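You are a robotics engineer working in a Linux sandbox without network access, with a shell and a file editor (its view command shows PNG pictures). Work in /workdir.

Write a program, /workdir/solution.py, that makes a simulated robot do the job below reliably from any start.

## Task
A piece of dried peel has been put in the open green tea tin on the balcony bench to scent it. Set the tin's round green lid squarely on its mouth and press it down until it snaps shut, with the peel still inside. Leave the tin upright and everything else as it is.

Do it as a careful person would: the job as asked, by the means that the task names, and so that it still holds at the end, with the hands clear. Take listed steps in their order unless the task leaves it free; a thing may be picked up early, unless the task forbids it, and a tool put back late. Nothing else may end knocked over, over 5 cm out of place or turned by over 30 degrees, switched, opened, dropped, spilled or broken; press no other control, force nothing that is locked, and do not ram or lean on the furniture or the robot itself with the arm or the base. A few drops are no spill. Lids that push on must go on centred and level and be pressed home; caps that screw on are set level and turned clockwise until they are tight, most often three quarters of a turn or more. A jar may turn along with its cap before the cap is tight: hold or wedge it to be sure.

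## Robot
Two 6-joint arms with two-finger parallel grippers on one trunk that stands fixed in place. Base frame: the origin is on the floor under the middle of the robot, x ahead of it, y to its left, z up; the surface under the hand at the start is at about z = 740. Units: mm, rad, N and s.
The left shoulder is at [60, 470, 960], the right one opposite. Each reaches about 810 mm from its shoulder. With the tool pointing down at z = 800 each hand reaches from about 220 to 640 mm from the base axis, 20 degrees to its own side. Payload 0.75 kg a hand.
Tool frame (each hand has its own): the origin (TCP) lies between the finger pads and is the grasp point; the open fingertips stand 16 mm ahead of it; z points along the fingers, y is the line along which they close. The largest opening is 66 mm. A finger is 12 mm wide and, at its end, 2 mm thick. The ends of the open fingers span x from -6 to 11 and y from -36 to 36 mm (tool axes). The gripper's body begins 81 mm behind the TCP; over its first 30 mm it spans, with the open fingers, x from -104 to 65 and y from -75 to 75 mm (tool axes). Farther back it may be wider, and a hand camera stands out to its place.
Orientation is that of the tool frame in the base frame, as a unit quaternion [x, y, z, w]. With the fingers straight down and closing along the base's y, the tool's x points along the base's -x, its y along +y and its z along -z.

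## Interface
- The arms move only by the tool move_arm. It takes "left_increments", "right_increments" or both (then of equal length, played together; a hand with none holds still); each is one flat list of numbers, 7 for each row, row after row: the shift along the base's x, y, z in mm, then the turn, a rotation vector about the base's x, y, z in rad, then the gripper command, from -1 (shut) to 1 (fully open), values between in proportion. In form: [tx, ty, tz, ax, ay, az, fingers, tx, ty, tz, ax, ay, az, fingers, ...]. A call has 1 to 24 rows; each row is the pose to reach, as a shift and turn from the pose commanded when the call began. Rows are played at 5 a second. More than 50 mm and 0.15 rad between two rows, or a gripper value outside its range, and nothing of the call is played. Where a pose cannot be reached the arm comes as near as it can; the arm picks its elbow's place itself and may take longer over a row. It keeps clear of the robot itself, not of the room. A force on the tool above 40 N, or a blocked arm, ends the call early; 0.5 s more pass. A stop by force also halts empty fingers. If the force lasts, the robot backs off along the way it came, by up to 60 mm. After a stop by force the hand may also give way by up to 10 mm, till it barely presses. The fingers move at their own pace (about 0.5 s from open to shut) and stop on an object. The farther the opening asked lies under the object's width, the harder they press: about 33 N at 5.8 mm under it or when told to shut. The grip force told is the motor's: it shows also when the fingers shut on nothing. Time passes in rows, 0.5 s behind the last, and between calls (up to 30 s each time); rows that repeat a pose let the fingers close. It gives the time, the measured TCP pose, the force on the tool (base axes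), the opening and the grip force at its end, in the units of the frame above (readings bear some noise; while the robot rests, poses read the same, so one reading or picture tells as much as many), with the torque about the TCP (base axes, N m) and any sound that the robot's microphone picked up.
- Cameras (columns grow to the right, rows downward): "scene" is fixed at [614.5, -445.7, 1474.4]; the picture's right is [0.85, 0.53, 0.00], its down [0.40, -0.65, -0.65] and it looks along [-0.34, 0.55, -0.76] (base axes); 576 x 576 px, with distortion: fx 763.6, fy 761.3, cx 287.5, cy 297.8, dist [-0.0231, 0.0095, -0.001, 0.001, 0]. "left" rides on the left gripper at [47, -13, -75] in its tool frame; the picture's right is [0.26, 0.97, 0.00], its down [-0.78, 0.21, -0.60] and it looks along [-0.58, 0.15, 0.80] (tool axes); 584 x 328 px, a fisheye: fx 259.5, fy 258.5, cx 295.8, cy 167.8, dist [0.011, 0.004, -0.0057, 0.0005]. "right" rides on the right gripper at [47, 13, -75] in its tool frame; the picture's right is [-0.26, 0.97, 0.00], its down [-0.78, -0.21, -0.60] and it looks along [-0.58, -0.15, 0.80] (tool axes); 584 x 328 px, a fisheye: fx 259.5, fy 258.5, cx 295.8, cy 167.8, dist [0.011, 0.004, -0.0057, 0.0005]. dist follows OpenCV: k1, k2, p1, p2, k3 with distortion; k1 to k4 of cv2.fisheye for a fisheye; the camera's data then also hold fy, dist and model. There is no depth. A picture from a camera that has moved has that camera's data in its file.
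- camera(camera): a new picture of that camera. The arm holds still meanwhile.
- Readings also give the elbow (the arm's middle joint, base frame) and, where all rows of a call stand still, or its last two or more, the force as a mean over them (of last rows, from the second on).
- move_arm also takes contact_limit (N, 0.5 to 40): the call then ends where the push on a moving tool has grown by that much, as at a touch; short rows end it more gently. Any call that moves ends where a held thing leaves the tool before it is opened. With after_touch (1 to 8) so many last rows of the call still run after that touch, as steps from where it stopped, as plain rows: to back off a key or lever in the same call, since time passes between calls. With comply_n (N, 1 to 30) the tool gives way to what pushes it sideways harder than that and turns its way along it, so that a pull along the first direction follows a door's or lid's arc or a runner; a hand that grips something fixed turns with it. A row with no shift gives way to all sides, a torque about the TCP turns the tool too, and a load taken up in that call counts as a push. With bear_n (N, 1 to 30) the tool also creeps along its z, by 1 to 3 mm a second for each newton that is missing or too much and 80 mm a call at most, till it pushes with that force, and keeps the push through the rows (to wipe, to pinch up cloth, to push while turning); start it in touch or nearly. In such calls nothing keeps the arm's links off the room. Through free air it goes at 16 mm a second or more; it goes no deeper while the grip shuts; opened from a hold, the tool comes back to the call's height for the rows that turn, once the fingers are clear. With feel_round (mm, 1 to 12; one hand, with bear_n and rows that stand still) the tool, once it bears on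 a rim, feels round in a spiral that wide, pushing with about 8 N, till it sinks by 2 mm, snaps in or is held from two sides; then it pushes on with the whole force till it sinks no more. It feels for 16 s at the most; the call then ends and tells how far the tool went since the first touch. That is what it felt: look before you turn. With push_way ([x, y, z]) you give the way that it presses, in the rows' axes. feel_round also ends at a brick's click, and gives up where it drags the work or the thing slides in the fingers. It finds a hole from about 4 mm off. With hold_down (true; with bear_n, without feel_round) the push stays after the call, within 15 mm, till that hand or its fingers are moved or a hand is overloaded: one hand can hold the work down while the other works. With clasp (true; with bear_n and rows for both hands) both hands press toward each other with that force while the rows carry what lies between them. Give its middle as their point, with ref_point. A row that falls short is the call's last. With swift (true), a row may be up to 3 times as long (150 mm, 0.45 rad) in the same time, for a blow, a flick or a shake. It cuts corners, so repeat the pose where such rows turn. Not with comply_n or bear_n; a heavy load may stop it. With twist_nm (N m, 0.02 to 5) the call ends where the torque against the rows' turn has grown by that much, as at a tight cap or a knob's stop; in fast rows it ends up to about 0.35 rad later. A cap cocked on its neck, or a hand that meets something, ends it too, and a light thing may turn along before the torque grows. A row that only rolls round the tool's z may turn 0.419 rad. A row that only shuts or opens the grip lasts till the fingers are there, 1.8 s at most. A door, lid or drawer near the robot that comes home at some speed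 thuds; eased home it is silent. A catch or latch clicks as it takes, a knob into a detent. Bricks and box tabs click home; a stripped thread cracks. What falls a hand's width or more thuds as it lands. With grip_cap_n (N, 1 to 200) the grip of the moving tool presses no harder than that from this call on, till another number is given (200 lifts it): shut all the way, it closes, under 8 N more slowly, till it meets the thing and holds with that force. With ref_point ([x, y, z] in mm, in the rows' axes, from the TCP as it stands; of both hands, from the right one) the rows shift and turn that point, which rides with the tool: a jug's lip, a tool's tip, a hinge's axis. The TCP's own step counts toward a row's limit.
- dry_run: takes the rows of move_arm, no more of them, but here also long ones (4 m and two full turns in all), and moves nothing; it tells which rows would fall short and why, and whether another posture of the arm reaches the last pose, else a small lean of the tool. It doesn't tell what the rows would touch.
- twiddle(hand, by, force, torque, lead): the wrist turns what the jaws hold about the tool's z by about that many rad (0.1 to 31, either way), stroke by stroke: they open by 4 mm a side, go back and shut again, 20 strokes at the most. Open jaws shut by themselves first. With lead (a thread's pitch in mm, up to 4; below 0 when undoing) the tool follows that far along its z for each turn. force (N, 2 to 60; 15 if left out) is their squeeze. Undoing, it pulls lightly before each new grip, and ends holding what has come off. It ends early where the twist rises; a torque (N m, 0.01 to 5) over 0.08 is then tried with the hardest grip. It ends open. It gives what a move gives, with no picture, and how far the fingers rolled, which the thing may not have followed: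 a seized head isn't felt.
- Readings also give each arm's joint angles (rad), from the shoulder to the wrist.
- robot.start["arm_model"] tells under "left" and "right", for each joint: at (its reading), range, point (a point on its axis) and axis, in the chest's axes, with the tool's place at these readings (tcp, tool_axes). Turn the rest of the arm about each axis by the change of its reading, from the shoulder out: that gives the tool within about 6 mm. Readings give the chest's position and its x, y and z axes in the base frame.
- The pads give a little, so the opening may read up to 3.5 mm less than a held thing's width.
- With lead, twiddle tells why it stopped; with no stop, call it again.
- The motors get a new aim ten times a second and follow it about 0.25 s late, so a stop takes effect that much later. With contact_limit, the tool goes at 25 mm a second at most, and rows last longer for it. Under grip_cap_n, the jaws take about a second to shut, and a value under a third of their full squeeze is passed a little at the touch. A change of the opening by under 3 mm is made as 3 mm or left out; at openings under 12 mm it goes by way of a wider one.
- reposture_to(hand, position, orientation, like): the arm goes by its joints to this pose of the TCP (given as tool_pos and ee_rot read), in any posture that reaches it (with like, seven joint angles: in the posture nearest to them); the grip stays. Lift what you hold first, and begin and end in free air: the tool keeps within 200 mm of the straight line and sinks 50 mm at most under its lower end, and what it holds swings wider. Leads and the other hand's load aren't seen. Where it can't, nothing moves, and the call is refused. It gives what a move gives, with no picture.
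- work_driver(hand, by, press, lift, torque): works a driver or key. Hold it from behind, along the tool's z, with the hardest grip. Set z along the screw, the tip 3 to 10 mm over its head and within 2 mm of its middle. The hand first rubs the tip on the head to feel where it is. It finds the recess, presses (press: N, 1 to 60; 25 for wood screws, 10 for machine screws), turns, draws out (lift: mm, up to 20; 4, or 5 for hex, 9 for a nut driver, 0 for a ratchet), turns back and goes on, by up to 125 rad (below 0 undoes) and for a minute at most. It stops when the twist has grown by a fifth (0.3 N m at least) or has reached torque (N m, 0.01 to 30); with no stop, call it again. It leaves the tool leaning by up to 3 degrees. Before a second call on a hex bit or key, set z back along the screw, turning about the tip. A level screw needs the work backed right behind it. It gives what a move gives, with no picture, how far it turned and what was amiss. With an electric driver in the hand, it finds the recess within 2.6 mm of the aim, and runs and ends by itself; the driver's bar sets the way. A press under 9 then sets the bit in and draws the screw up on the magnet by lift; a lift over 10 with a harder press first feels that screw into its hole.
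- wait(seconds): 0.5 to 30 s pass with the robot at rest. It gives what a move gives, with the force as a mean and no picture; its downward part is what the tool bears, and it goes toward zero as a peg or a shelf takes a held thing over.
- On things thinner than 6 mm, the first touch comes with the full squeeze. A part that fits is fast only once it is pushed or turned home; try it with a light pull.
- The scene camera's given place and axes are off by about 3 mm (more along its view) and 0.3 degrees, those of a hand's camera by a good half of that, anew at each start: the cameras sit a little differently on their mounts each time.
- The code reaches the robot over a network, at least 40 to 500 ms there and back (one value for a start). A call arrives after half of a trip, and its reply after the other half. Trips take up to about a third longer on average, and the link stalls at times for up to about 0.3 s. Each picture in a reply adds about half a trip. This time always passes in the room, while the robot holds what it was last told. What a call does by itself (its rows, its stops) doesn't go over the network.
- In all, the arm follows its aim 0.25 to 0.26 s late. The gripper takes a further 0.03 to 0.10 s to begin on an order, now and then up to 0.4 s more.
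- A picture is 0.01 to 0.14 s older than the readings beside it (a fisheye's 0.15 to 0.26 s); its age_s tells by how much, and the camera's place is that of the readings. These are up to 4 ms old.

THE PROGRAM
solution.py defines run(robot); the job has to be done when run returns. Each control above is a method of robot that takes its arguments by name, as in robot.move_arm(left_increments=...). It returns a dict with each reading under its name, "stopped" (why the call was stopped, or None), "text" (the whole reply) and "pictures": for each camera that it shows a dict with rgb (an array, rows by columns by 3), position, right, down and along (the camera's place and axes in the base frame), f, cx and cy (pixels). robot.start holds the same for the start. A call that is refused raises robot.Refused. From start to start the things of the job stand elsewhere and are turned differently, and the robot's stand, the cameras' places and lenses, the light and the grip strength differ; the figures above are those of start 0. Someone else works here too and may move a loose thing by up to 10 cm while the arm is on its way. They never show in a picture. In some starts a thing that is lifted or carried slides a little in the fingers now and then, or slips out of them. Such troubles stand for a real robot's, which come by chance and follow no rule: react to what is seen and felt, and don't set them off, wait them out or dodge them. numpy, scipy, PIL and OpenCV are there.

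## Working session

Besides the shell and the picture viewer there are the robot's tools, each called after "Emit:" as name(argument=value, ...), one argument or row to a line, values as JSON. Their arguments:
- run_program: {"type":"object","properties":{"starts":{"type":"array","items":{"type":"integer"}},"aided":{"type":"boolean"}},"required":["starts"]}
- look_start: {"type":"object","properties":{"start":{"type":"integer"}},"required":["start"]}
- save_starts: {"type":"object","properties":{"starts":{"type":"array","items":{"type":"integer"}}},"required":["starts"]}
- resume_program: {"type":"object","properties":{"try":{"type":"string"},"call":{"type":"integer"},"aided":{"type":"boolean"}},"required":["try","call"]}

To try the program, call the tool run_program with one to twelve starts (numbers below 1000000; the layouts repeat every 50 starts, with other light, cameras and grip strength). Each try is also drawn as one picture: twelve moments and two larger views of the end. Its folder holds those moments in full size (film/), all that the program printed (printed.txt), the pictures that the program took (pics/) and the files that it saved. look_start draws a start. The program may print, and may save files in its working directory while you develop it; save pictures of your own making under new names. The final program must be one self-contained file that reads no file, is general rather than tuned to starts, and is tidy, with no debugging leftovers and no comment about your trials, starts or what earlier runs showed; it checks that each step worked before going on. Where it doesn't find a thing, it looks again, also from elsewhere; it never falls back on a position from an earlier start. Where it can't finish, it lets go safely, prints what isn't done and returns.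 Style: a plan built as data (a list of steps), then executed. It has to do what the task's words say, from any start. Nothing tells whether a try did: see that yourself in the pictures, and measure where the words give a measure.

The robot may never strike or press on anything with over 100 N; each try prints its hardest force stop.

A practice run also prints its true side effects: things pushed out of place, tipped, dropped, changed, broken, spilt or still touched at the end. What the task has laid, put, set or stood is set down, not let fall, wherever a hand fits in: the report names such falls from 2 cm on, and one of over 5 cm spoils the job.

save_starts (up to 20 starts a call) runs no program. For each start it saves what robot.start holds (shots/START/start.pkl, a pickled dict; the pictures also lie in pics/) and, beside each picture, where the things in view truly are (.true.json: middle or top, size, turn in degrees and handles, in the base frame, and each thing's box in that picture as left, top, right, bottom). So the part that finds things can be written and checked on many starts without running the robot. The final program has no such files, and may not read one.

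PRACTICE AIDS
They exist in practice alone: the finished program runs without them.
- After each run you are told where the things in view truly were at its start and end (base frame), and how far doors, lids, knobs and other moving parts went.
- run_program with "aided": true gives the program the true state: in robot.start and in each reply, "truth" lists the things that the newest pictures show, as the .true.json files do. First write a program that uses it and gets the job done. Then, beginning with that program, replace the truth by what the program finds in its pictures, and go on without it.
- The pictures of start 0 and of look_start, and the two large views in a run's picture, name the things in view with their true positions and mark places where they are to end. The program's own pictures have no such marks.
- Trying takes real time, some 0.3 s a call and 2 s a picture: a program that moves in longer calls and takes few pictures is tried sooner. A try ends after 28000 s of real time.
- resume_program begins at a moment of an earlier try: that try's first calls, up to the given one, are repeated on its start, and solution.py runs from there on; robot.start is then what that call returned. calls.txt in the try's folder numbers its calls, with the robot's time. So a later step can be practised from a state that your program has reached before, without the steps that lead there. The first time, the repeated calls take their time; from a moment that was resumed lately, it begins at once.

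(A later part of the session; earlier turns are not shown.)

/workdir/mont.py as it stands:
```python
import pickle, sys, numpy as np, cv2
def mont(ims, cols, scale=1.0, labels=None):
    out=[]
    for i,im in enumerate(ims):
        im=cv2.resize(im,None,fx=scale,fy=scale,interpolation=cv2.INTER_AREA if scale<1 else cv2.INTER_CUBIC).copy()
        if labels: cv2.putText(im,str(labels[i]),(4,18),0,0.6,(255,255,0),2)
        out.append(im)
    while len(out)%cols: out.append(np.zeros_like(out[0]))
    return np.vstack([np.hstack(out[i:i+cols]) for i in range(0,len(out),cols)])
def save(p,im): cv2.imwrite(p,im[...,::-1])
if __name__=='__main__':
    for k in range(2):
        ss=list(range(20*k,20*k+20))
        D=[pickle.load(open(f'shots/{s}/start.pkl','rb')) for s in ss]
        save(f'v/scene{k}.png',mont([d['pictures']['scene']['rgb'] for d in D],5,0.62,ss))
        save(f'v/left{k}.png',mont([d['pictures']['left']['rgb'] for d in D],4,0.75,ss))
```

View /workdir/v/scene0.png

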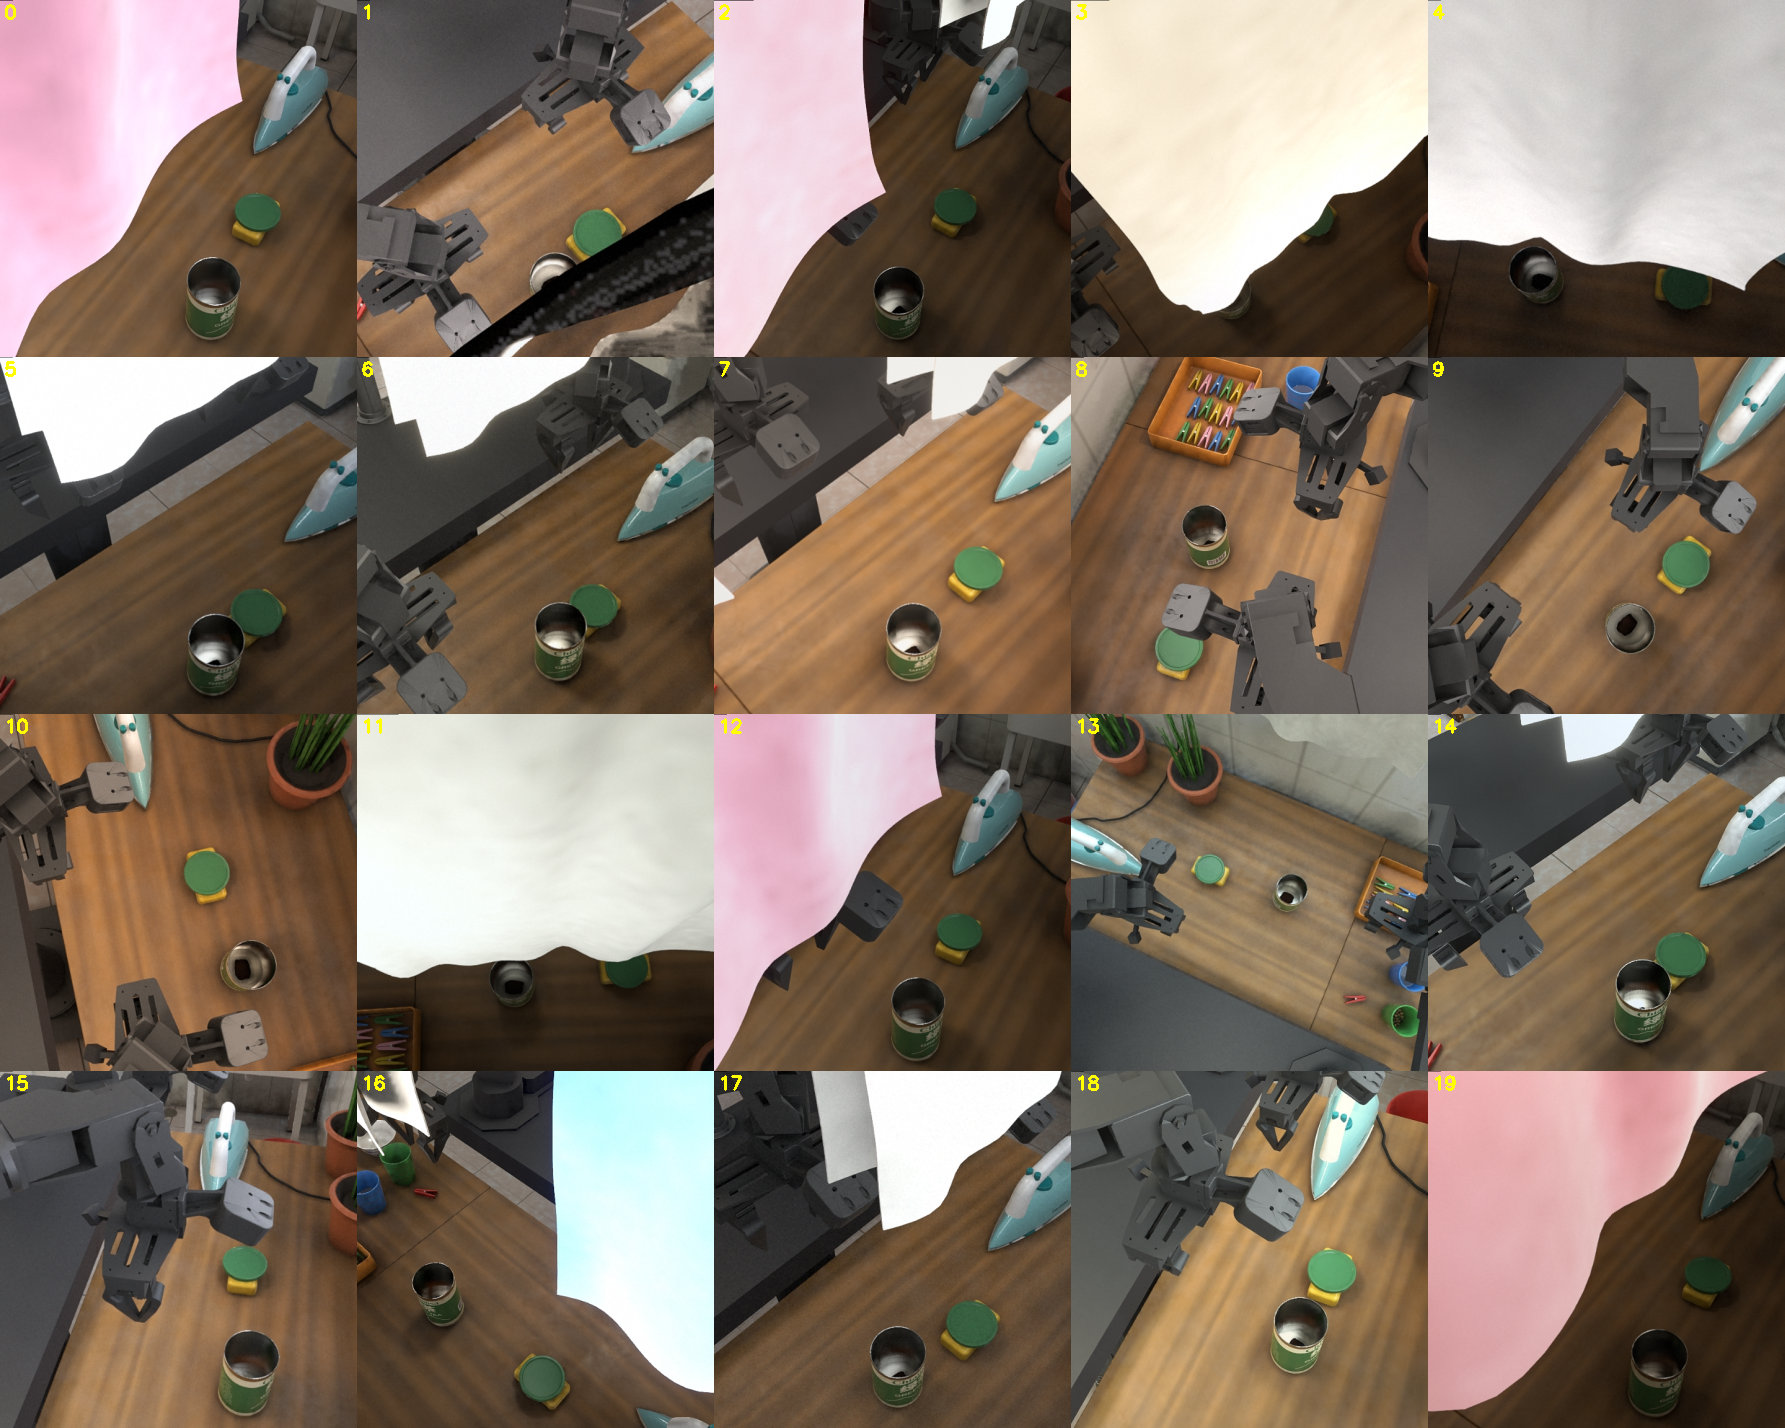

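View /workdir/v/left0.png

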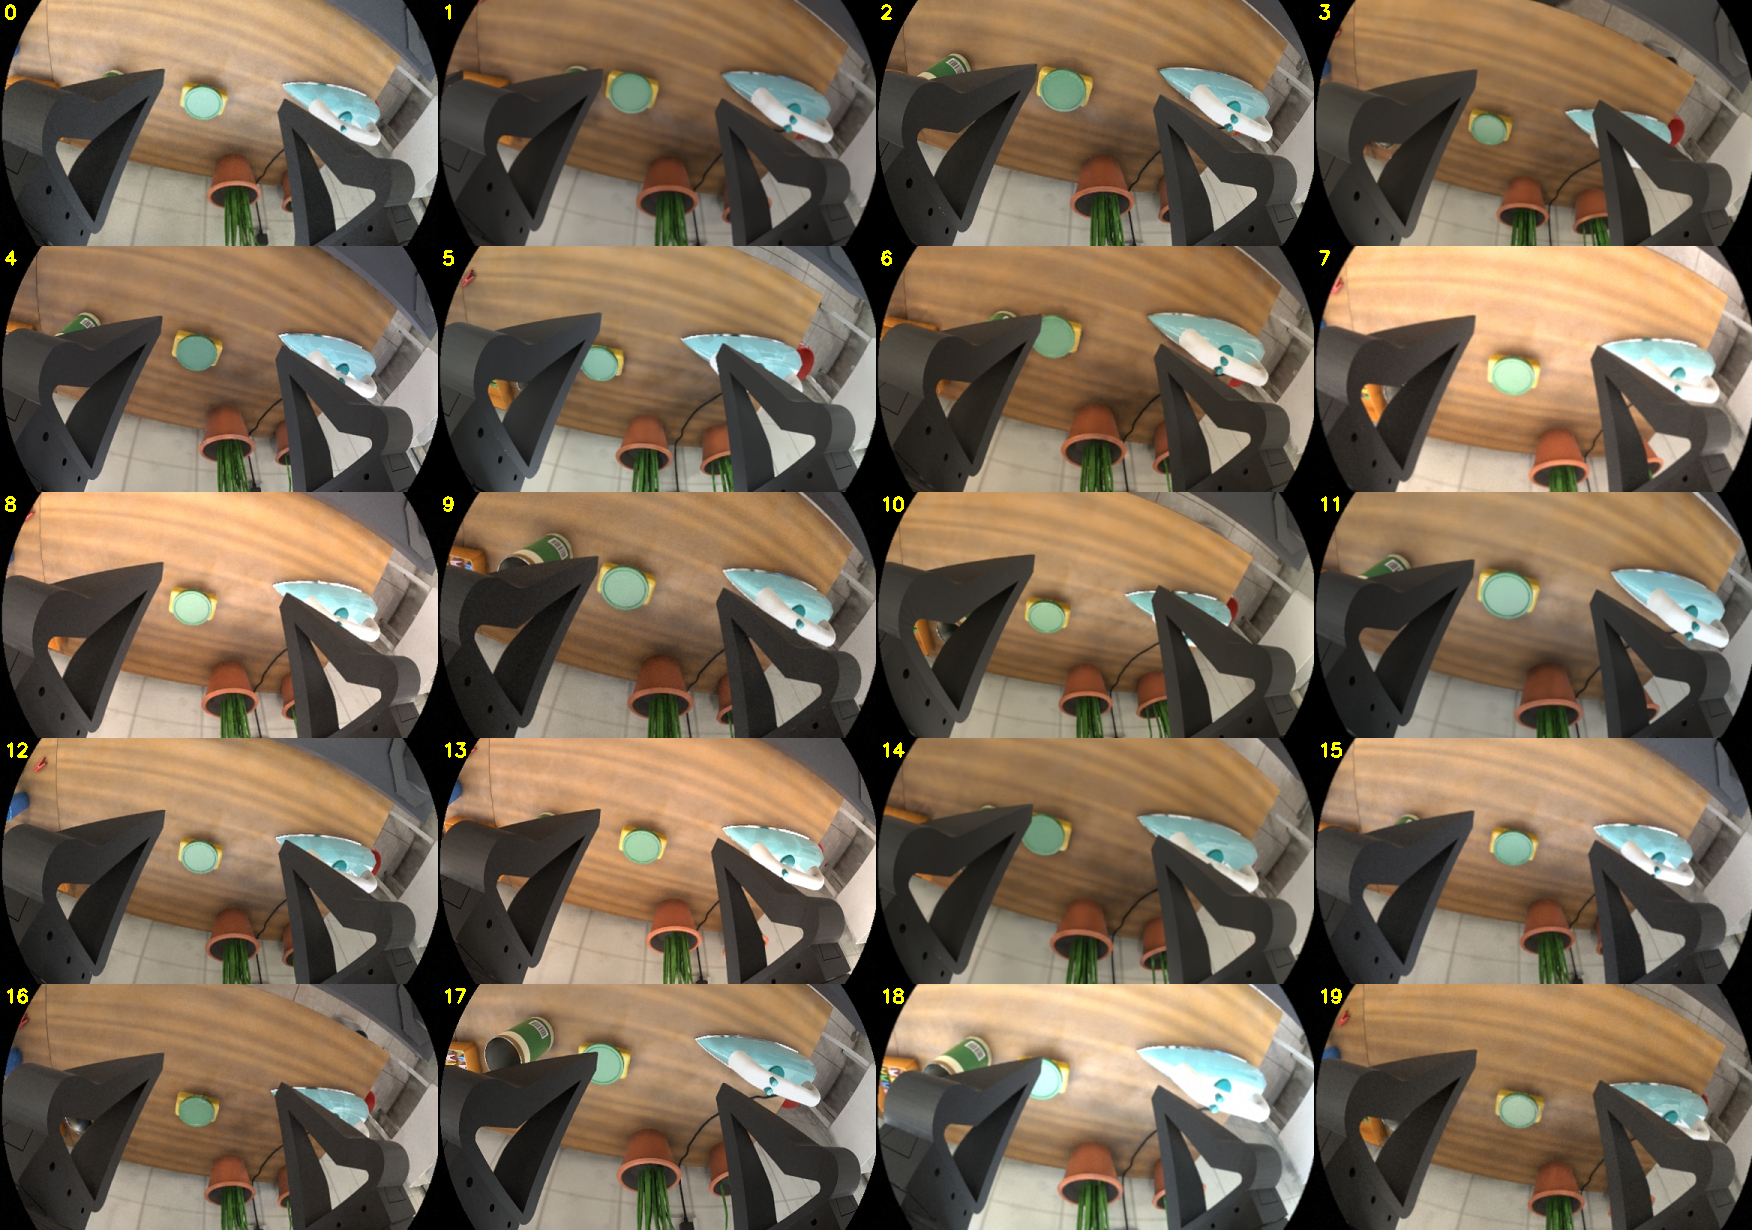

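```bash
cd /workdir; cat > solution.py <<'E'
import numpy as np, pickle
from scipy.spatial.transform import Rotation as Rot
np.set_printoptions(precision=3, suppress=True, linewidth=200)
def tool_R(yaw, pitch, roll=0.0):
    """z along yaw/pitch (down positive); roll 0: y horizontal, x up-back (camera on robot's side when down)."""
    z=np.array([np.cos(pitch)*np.cos(yaw),np.cos(pitch)*np.sin(yaw),-np.sin(pitch)])
    y=np.array([-np.sin(yaw),np.cos(yaw),0]); x=np.cross(y,z)
    return np.c_[x,y,z]@Rot.from_rotvec([0,0,roll]).as_matrix()
class Arm:
    def __init__(s,robot,side):
        s.r=robot; s.side=side; st=robot.start
        s.p=np.array(st[side+'_tool_pos'],float); s.R=Rot.from_quat(st[side+'_ee_rot']).as_matrix(); s.g=1.0; s.last=st
    def go(s,p,R=None,g=None,step=40,astep=0.14,**kw):
        R=s.R if R is None else R; g=s.g if g is None else g
        d=np.array(p)-s.p; w=Rot.from_matrix(R@s.R.T).as_rotvec()
        n=max(1,int(np.ceil(max(np.linalg.norm(d)/step,np.linalg.norm(w)/astep))))
        k=0
        while k<n:
            m=min(22,n-k); rows=[]
            for i in range(1,m+1): rows+=list(d*i/n)+list(w*i/n)+[g]
            if k+m==n: rows+=rows[-7:]
            o=s.r.move_arm(**{s.side+'_increments':[float(v) for v in rows]},**kw); k+=m
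        s.p=np.array(p,float); s.R=R; s.g=g; s.last=o
        Rm=Rot.from_quat(o[s.side+'_ee_rot']).as_matrix()
        print(s.side,'cmd',s.p,'err',np.array(o[s.side+'_tool_pos'])-s.p,'rot',np.degrees(Rot.from_matrix(Rm@R.T).as_rotvec()),'F',o[s.side+'_contact_force'],'q',o[s.side+'_joint angles'],o['stopped'],list(o['pictures']) if 'pictures' in o else None)
        return o
def run(robot):
    T={t['name']:t for t in robot.start['truth']} if isinstance(robot.start['truth'],list) else robot.start['truth']
    print(robot.start['truth'])
    lid=np.array(T['lid']['centre']); tin=np.array(T['green tea tin']['centre'])
    L=Arm(robot,'left'); Rr=Arm(robot,'right')
    log=[]
    o=L.go(lid+[-10,0,120]); print(o['text']); print({k:type(v) for k,v in o.items()})
    log.append(robot.camera(camera='left')); print(log[-1]['text'])
    L.go(lid+[-10,0,50]); log.append(robot.camera(camera='left'))
    L.go(lid+[-60,0,80],tool_R(0,1.0,0)); 
    L.go(lid+[-100,0,120],tool_R(-0.3,0.5,0)); 
    L.go(lid+[-100,0,120],tool_R(-0.3,0.5,-np.pi/2)); log.append(robot.camera(camera='left'));log.append(robot.camera(camera='scene'))
    L.go(lid+[-80,20,40],g=0); log.append(robot.camera(camera='left'));log.append(robot.camera(camera='scene'))
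    Rr.go(tin+[-10,0,160]); log.append(robot.camera(camera='right'))
    Rr.go(tin+[-10,0,110]); log.append(robot.camera(camera='right'))
    pickle.dump(log,open('log.pkl','wb'))
E
```

```text
(no output)
```

Emit:
run_program(
  starts=[7],
  aided=true,
)

```text
start 7: the program ran to its end; ended at 17 s after 16 calls; force stops 1, the hardest at 40 N; side effects: none; picture: runs/003_start7/film.png
truly, at the start (base frame, mm): green tea tin middle [530.0, -112.0, 803.0], turned 90.0 degrees; lid middle [510.0, 80.0, 777.0], turned 90.0 degrees; laundry soap middle [510.0, 80.0, 756.0], turned 90.0 degrees; iron heat dial middle [430.0, 395.0, 819.0], turned to 0.0 degrees (shut 0.0, open 270.0); dried peel middle [530.0, -112.0, 749.0], turned 90.0 degrees; clothes peg middle [350.0, -392.0, 745.0], turned 120.0 degrees; iron middle [430.0, 380.0, 816.0], turned 90.0 degrees
truly, at the end (base frame, mm): green tea tin middle [530.0, -112.0, 803.0], turned 90.0 degrees; lid middle [510.0, 80.0, 777.0], turned 90.0 degrees; dried peel middle [530.0, -112.0, 749.0], turned 90.0 degrees; laundry soap middle [510.0, 80.0, 756.0], turned 90.0 degrees; iron heat dial middle [430.0, 395.0, 819.0], turned to 0.0 degrees (shut 0.0, open 270.0); iron middle [430.0, 380.0, 816.0], turned 90.0 degrees; clothes peg middle [655.0, -359.0, 749.0], turned 91.0 degrees; spring onion pot middle [730.0, 220.0, 919.0], turned 90.0 degrees; clothes peg middle [350.0, -392.0, 745.0], turned 120.0 degrees; clothes peg middle [578.0, -434.0, 749.0], turned 90.0 degrees; peg basket middle [650.0, -422.0, 765.0], turned 90.0 degrees; clothes peg middle [681.0, -425.0, 749.0], turned 92.0 degrees; iron cord middle [659.0, 391.0, 772.0]; clothes peg middle [604.0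, -494.0, 749.0], turned 89.0 degrees; clothes peg middle [579.0, -502.0, 749.0], turned 91.0 degrees; mill water cup middle [460.0, -520.0, 783.0], turned 90.0 degrees
truly, parts that move: iron heat dial turns from 0 (shut) to 270 (open) degrees: 0 at the start, 0 to 0 on the way, 0 at the end
 [0.0, 1.0, -0.004, -0.004]
right_contact_force: [-0.1, -2.1, -0.9]
right_moment: [0.16, -0.06, 0.03]
right_finger_gap: 66.0
right_gripper_force: 0.1
right_joint angles: [0.874, 0.122, 0.0, 1.452, 0.002, 1.58, 0.874]
right_elbow: [120.9, -397.0, 1251.1]
left joints allow a turn about the tool's z of: [3.665, -2.269]
chest position: [-0.0, 0.1, 959.9]
chest axes: [[1.0, 0.0, 0.0], [0.0, 1.0, 0.0], [0.0, 0.0, 1.0]]
{'stopped': <class 'NoneType'>, 'text': <class 'str'>, 'time_s': <class 'float'>, 'left_tool_pos': <class 'list'>, 'left_ee_rot': <class 'list'>, 'left_contact_force': <class 'list'>, 'left_moment': <class 'list'>, 'left_finger_gap': <class 'float'>, 'left_gripper_force': <class 'float'>, 'left_joint angles': <class 'list'>, 'left_elbow': <class 'list'>, 'right_tool_pos': <class 'list'>, 'right_ee_rot': <class 'list'>, 'right_contact_force': <class 'list'>, 'right_moment': <class 'list'>, 'right_finger_gap': <class 'float'>, 'right_gripper_force': <class 'float'>, 'right_joint angles': <class 'list'>, 'right_elbow': <class 'list'>, "left joints allow a turn about the tool's z of": <class 'list'>, 'chest position': <class 'list'>, 'chest axes': <class 'list'>, 'truth': <class 'list'>, 'pictures': <class 'dict'>}
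taken
left cmd [500.  80. 827.] err [ -5.2   4.4 -18.4] rot [0.919 1.258 0.233] F [25.1, -22.6, -2.4] q [0.726, 1.077, 0.0, 0.634, 0.0, 1.473, 0.728] None []
left cmd [450.  80. 857.] err [ -2.6   4.5 -14.5] rot [ 1.215  0.908 -0.479] F [11.6, -16.1, -5.6] q [0.942, 0.625, 0.0, 1.494, -0.651, 0.799, 1.339] None []
left cmd [410.  80. 897.] err [ -0.4   1.5 -10.4] rot [ 1.192  0.875 -1.049] F [7.7, -12.8, -6.7] q [1.068, 0.436, 0.0, 1.963, -1.78, 0.658, 2.257] None []
left cmd [410.  80. 897.] err [ -2.    4.1 -10.1] rot [ 37.663 -10.46  -21.053] F [1.4, 0.8, -6.7] q [1.077, 0.435, 0.0, 1.967, -1.763, 0.681, 3.067] None []
left cmd [430. 100. 817.] err [-20.  -17.1  72.3] rot [ 37.247 -10.48  -20.527] F [-3.7, 5.0, -0.2] q [1.075, 0.435, 0.0, 1.958, -1.756, 0.681, 3.067] None []
right cmd [ 520. -112.  963.] err [-16.6  -4.6   4.3] rot [0.115 0.    0.114] F [-9.5, -6.2, -0.2] q [0.674, 1.0, 0.0, 0.25, 0.002, 1.904, 0.672] None []
right cmd [ 520. -112.  913.] err [-18.3  -5.4 -16.9] rot [-1.489  2.062  0.112] F [-21.6, -16.1, -5.5] q [0.674, 0.929, 0.0, 0.632, 0.002, 1.637, 0.67] stopped in row 3 (right hand): the force on the tool passed its limit at 40 N (the readings are from after the stop); the commanded pose is now the measured one []
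```

```bash
cd /workdir; ls runs/003_start7 runs/003_start7/*/; cat runs/003_start7/calls.txt | cut -c1-200; head -c 6000 runs/003_start7/printed.txt | tail -c 2500
```

```text
runs/003_start7:
calls.txt
film
film.png
log.pkl
pics
printed.txt
solution.py

runs/003_start7/film/:
00_0s.png
01_0s.png
02_6s.png
03_6s.png
04_6s.png
05_10s.png
06_10s.png
07_12s.png
08_12s.png
09_12s.png
10_17s.png
11_17s.png

runs/003_start7/pics/:
000_left.json
000_left.png
000_right.json
000_right.png
000_scene.json
000_scene.png
002_left.json
002_left.png
004_left.json
004_left.png
009_left.json
009_left.png
010_scene.json
010_scene.png
012_left.json
012_left.png
013_scene.json
013_scene.png
015_right.json
015_right.png
017_right.json
017_right.png
1 1.9 s move_arm
2 2.1 s camera
3 3.5 s move_arm
4 3.7 s camera
5 5.7 s move_arm
6 7.6 s move_arm
7 9.7 s move_arm
8 9.9 s camera
9 10.2 s camera
10 11.7 s move_arm
11 11.9 s camera
12 12.2 s camera
13 14.3 s move_arm
14 14.5 s camera
15 16.2 s move_arm
16 16.4 s camera
 [0.0, 1.0, -0.004, -0.004]
right_contact_force: [-0.1, -2.1, -0.9]
right_moment: [0.16, -0.06, 0.03]
right_finger_gap: 66.0
right_gripper_force: 0.1
right_joint angles: [0.874, 0.122, 0.0, 1.452, 0.002, 1.58, 0.874]
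right_elbow: [120.9, -397.0, 1251.1]
left joints allow a turn about the tool's z of: [3.665, -2.269]
chest position: [-0.0, 0.1, 959.9]
chest axes: [[1.0, 0.0, 0.0], [0.0, 1.0, 0.0], [0.0, 0.0, 1.0]]
{'stopped': <class 'NoneType'>, 'text': <class 'str'>, 'time_s': <class 'float'>, 'left_tool_pos': <class 'list'>, 'left_ee_rot': <class 'list'>, 'left_contact_force': <class 'list'>, 'left_moment': <class 'list'>, 'left_finger_gap': <class 'float'>, 'left_gripper_force': <class 'float'>, 'left_joint angles': <class 'list'>, 'left_elbow': <class 'list'>, 'right_tool_pos': <class 'list'>, 'right_ee_rot': <class 'list'>, 'right_contact_force': <class 'list'>, 'right_moment': <class 'list'>, 'right_finger_gap': <class 'float'>, 'right_gripper_force': <class 'float'>, 'right_joint angles': <class 'list'>, 'right_elbow': <class 'list'>, "left joints allow a turn about the tool's z of": <class 'list'>, 'chest position': <class 'list'>, 'chest axes': <class 'list'>, 'truth': <class 'list'>, 'pictures': <class 'dict'>}
taken
left cmd [500.  80. 827.] err [ -5.2   4.4 -18.4] rot [0.919 1.258 0.233] F [25.1, -22.6, -2.4] q [0.726, 1.077, 0.0, 0.634, 0.0, 1.473, 0.728] None []
left cmd [450.  80. 857.] err [ -2.6   4.5 -14.5] rot [ 1.215  0.908 -0.479] F [11.6, -16.1, -5.6] q [0.942, 0.625, 0.0, 1.494, -0.651, 0.799, 1.339] None []
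left cmd [410.  80. 897.] err [ -0.4   1.5 -10.4] rot [ 1.192  0.875 -1.049] F [7.7, -12.8, -6.7] q [1.068, 0.436, 0.0, 1.963, -1.78, 0.658, 2.257] None []
left cmd [410.  80. 897.] err [ -2.    4.1 -10.1] rot [ 37.663 -10.46  -21.053] F [1.4, 0.8, -6.7] q [1.077, 0.435, 0.0, 1.967, -1.763, 0.681, 3.067] None []
left cmd [430. 100. 817.] err [-20.  -17.1  72.3] rot [ 37.247 -10.48  -20.527] F [-3.7, 5.0, -0.2] q [1.075, 0.435, 0.0, 1.958, -1.756, 0.681, 3.067] None []
right cmd [ 520. -112.  963.] err [-16.6  -4.6   4.3] rot [0.115 0.    0.114] F [-9.5, -6.2, -0.2] q [0.674, 1.0, 0.0, 0.25, 0.002, 1.904, 0.672] None []
right cmd [ 520. -112.  913.] err [-18.3  -5.4 -16.9] rot [-1.489  2.062  0.112] F [-21.6, -16.1, -5.5] q [0.674, 0.929, 0.0, 0.632, 0.002, 1.637, 0.67] stopped in row 3 (right hand): the force on the tool passed its limit at 40 N (the readings are from after the stop); the commanded pose is now the measured one []
```

View /workdir/runs/003_start7/film.png

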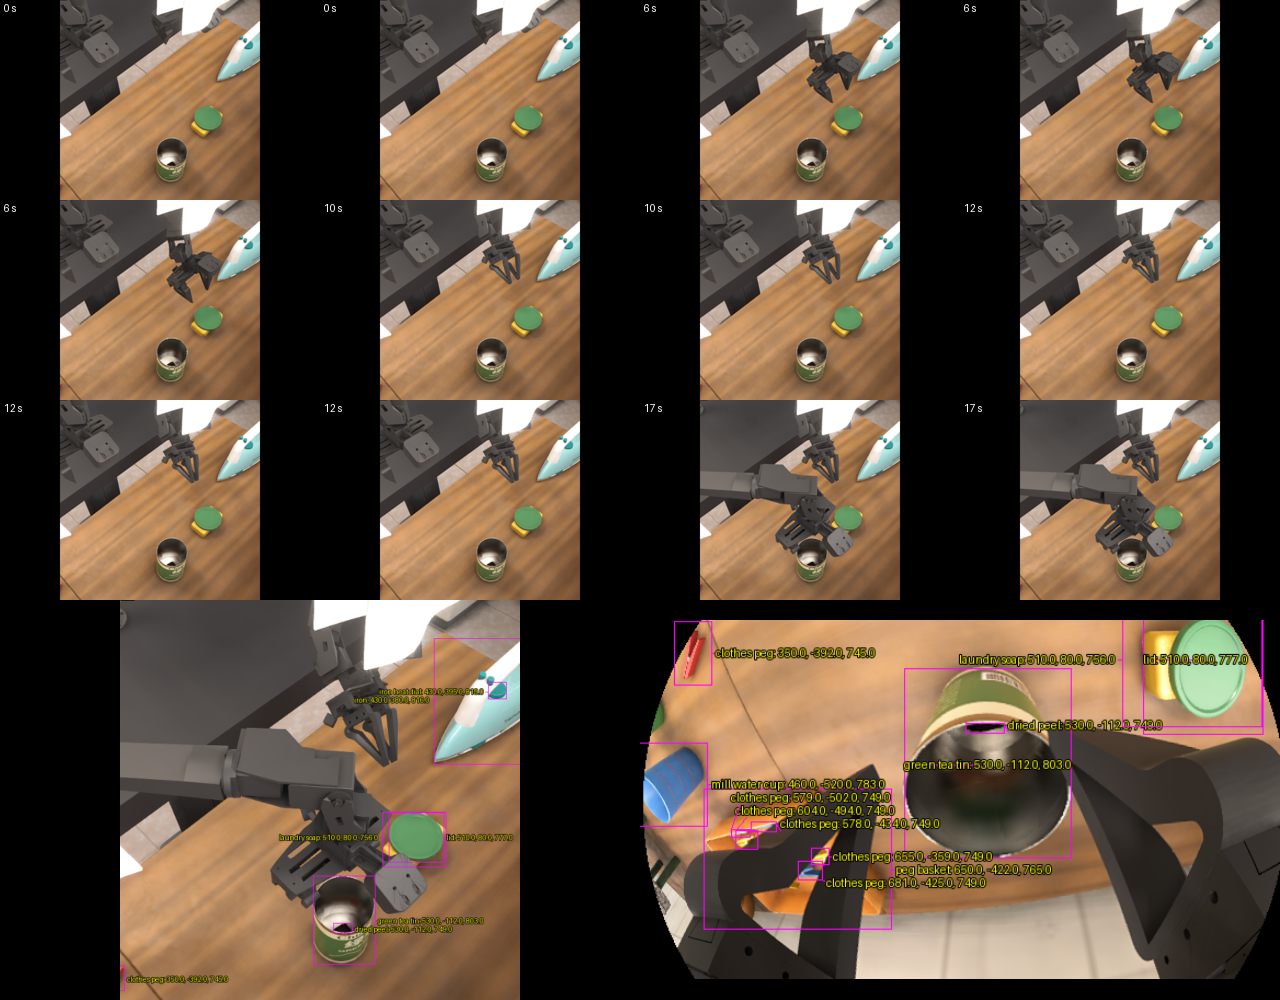

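```bash
cd /workdir; cat > show.py <<'E'
import sys,cv2,numpy as np
from mont import mont,save
# show.py out cols scale files...
out,cols,scale=sys.argv[1],int(sys.argv[2]),float(sys.argv[3])
ims=[cv2.imread(f)[...,::-1] for f in sys.argv[4:]]
H=max(i.shape[0] for i in ims); W=max(i.shape[1] for i in ims)
ims=[np.pad(i,((0,H-i.shape[0]),(0,W-i.shape[1]),(0,0))) for i in ims]
save(out,mont(ims,cols,scale,[f.split('/')[-1][:-4] for f in sys.argv[4:]]))
E
P=runs/003_start7/pics; python3 show.py v/a.png 2 1.5 $P/002_left.png $P/004_left.png $P/009_left.png $P/012_left.png $P/015_right.png $P/017_right.png; python3 - <<'E'
import pickle
l=pickle.load(open('/workdir/runs/003_start7/log.pkl','rb'))
print(l[0].keys()); print(l[0]['truth'][:4]); print(l[1]['pictures']['left'])
E
```

```text
dict_keys(['stopped', 'text', 'taken', 'truth', 'pictures'])
[{'name': 'green tea tin', 'centre': [530.0, -112.0, 803.0], 'size': [79.0, 79.0, 127.0], 'yaw': 90.0, 'tilt': 0, 'foot_top_z': [740.0, 867.0]}, {'name': 'lid', 'centre': [510.0, 80.0, 777.0], 'size': [86.0, 86.0, 10.0], 'yaw': 90.0, 'tilt': 0, 'foot_top_z': [772.0, 781.0]}, {'name': 'laundry soap', 'centre': [510.0, 80.0, 756.0], 'size': [100.0, 55.0, 32.0], 'yaw': 90.0, 'tilt': 0, 'foot_top_z': [740.0, 772.0]}, {'name': 'dried peel', 'centre': [530.0, -112.0, 749.0], 'size': [40.0, 30.0, 10.0], 'yaw': 90.0, 'tilt': 0, 'foot_top_z': [744.0, 754.0]}]
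{'position': array([450.5,  70.5, 885.5]), 'right': array([-0.2572,  0.9657,  0.0363]), 'down': array([0.7922, 0.1892, 0.5802]), 'along': array([ 0.5534,  0.1779, -0.8137]), 'f': 259.5, 'cx': 295.8, 'cy': 167.8, 'fy': 258.5, 'dist': array([ 0.011 ,  0.004 , -0.0057,  0.0005]), 'model': 'fisheye', 'age_s': 0.209, 'rgb': array([[[0, 0, 0],
        [0, 0, 0],
        [0, 0, 0],
        ...,
        [3, 5, 4],
        [5, 4, 4],
        [2, 0, 0]],

       [[5, 5, 5],
        [1, 0, 1],
        [0, 0, 1],
        ...,
        [2, 2, 5],
        [2, 1, 3],
        [0, 0, 0]],

       [[8, 7, 6],
        [5, 4, 4],
        [3, 2, 3],
        ...,
        [2, 0, 2],
        [0, 0, 0],
        [1, 0, 0]],

       ...,

       [[4, 4, 3],
        [0, 0, 0],
        [0, 0, 0],
        ...,
        [0, 0, 0],
        [0, 0, 0],
        [0, 0, 0]],

       [[4, 3, 1],
        [0, 0, 0],
        [0, 0, 0],
        ...,
        [0, 0, 0],
        [0, 2, 0],
        [0, 0, 0]],

       [[2, 0, 0],
        [0, 1, 0],
        [0, 0, 0],
        ...,
        [0, 0, 0],
        [0, 1, 0],
        [0, 0, 0]]], shape=(328, 584, 3), dtype=uint8)}
```

View /workdir/v/a.png

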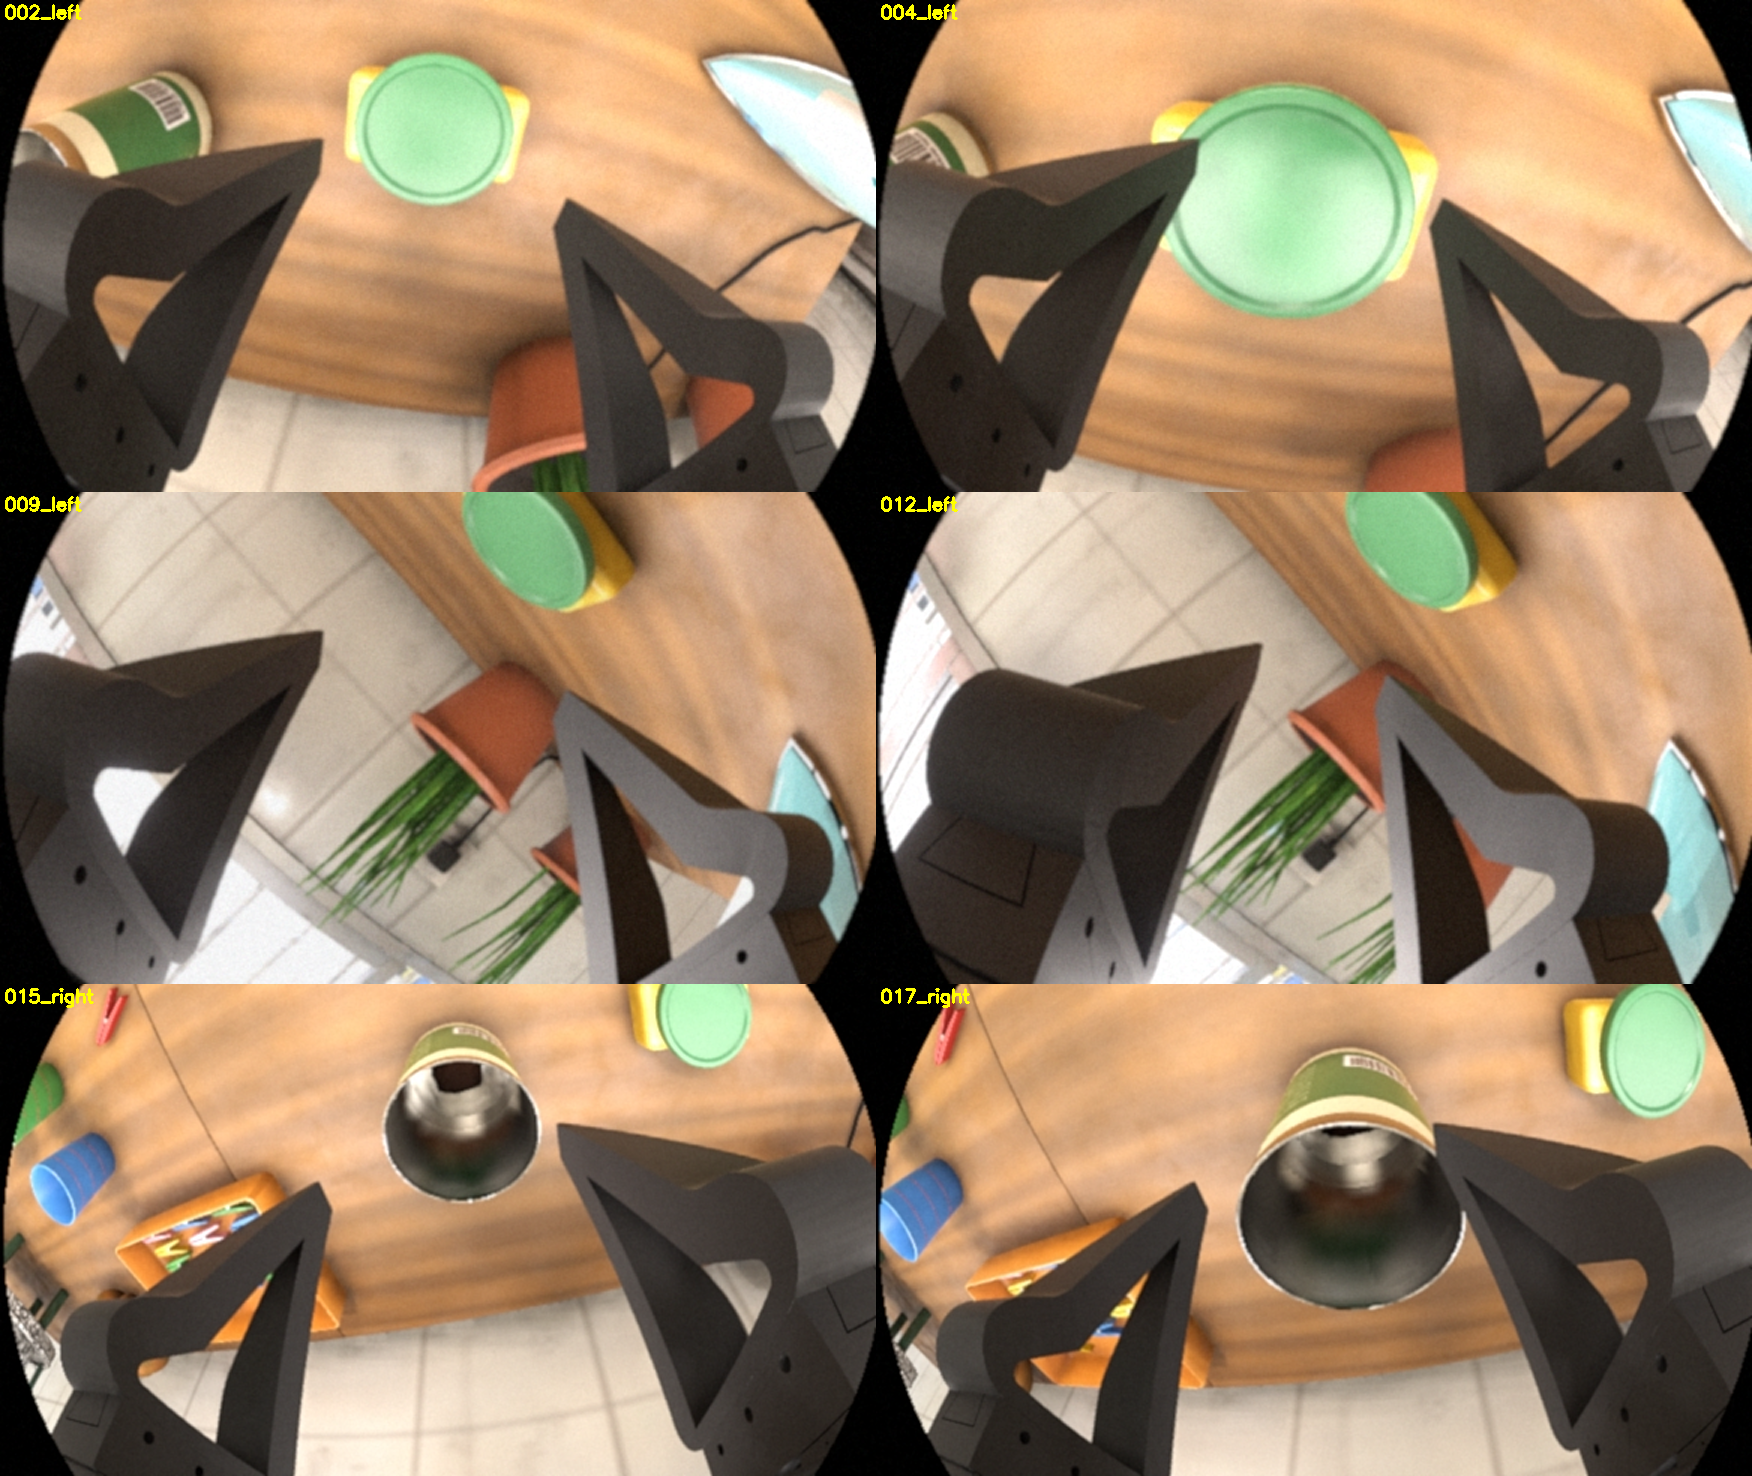

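```bash
cd /workdir; cat > geo.py <<'E'
import numpy as np, cv2, pickle, json
from scipy.spatial.transform import Rotation as Rot
np.set_printoptions(precision=3, suppress=True, linewidth=200)
def camR(p): return np.c_[p['right'],p['down'],p['along']]
def proj_c(p,X):
    X=np.atleast_2d(X); k=p['dist']
    if p['model']=='fisheye':
        r=np.hypot(X[:,0],X[:,1])+1e-9; t=np.arctan2(r,X[:,2])
        td=t*(1+k[0]*t**2+k[1]*t**4+k[2]*t**6+k[3]*t**8)
        x,y=X[:,0]/r*td,X[:,1]/r*td
    else:
        a,b=X[:,0]/X[:,2],X[:,1]/X[:,2]; r2=a*a+b*b; s=1+k[0]*r2+k[1]*r2**2+k[4]*r2**3
        x=a*s+2*k[2]*a*b+k[3]*(r2+2*a*a); y=b*s+k[2]*(r2+2*b*b)+2*k[3]*a*b
    return np.c_[p['f']*x+p['cx'],p['fy']*y+p['cy']]
def proj(p,X): return proj_c(p,(np.atleast_2d(X)-p['position'])@camR(p))
def rays_c(p,uv):
    uv=np.atleast_2d(uv).astype(float); x=(uv[:,0]-p['cx'])/p['f']; y=(uv[:,1]-p['cy'])/p['fy']; k=p['dist']
    if p['model']=='fisheye':
        td=np.hypot(x,y)+1e-9; t=td.copy()
        for _ in range(8): t=td/(1+k[0]*t**2+k[1]*t**4+k[2]*t**6+k[3]*t**8)
        return np.c_[x/td*np.sin(t),y/td*np.sin(t),np.cos(t)]
    q=cv2.undistortPoints(np.c_[x,y][:,None],np.eye(3),np.array(k))[:,0]
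    d=np.c_[q,np.ones(len(q))]; return d/np.linalg.norm(d,axis=1)[:,None]
def onplane(p,uv,z):
    d=rays_c(p,uv)@camR(p).T; return p['position']+d*((z-p['position'][2])/d[:,2])[:,None]
def circ(c,r,n=90):
    a=np.linspace(0,2*np.pi,n,endpoint=False); return np.array(c)+r*np.c_[np.cos(a),np.sin(a),0*a]
def draw(im,uv,col,s=1):
    for u,v in uv:
        if np.isfinite(u) and abs(u)<5000 and abs(v)<5000: cv2.circle(im,(int(round((u+.5)*s-.5)),int(round((v+.5)*s-.5))),1,col,-1)
def start(s):
    d=pickle.load(open(f'/workdir/shots/{s}/start.pkl','rb'))
    T={}
    for c in ('scene','left','right'):
        for t in json.load(open(f'/workdir/shots/{s}/pics/000_{c}.true.json'))['things']: T[t['name']]=t
    return d,T
E
cat > t1.py <<'E'
from geo import *; from mont import *
ims=[]
for s in [0,2,4,7,9,11]:
    d,T=start(s)
    for c in ('left','right'):
        p=d['pictures'][c]; im=p['rgb'].copy()
        l=T['lid']['centre']; t=T['green tea tin']['centre']
        draw(im,proj(p,circ([l[0],l[1],781],43)),(255,0,0)); draw(im,proj(p,circ([t[0],t[1],867],39.5)),(255,0,255)); draw(im,proj(p,circ([t[0],t[1],740],39.5)),(0,0,255))
        ims.append(im)
save('v/a.png',mont(ims,3,1))
d,T=start(13); p=d['pictures']['scene']
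print(T.keys())
im=cv2.resize(p['rgb'],None,fx=2,fy=2); save('v/b.png',im)
E
python3 t1.py
```

```text
dict_keys(['green tea tin', 'lid', 'laundry soap', 'clothes peg', 'mill water cup', 'soaked bean cup', 'dried peel', 'peg basket'])
```

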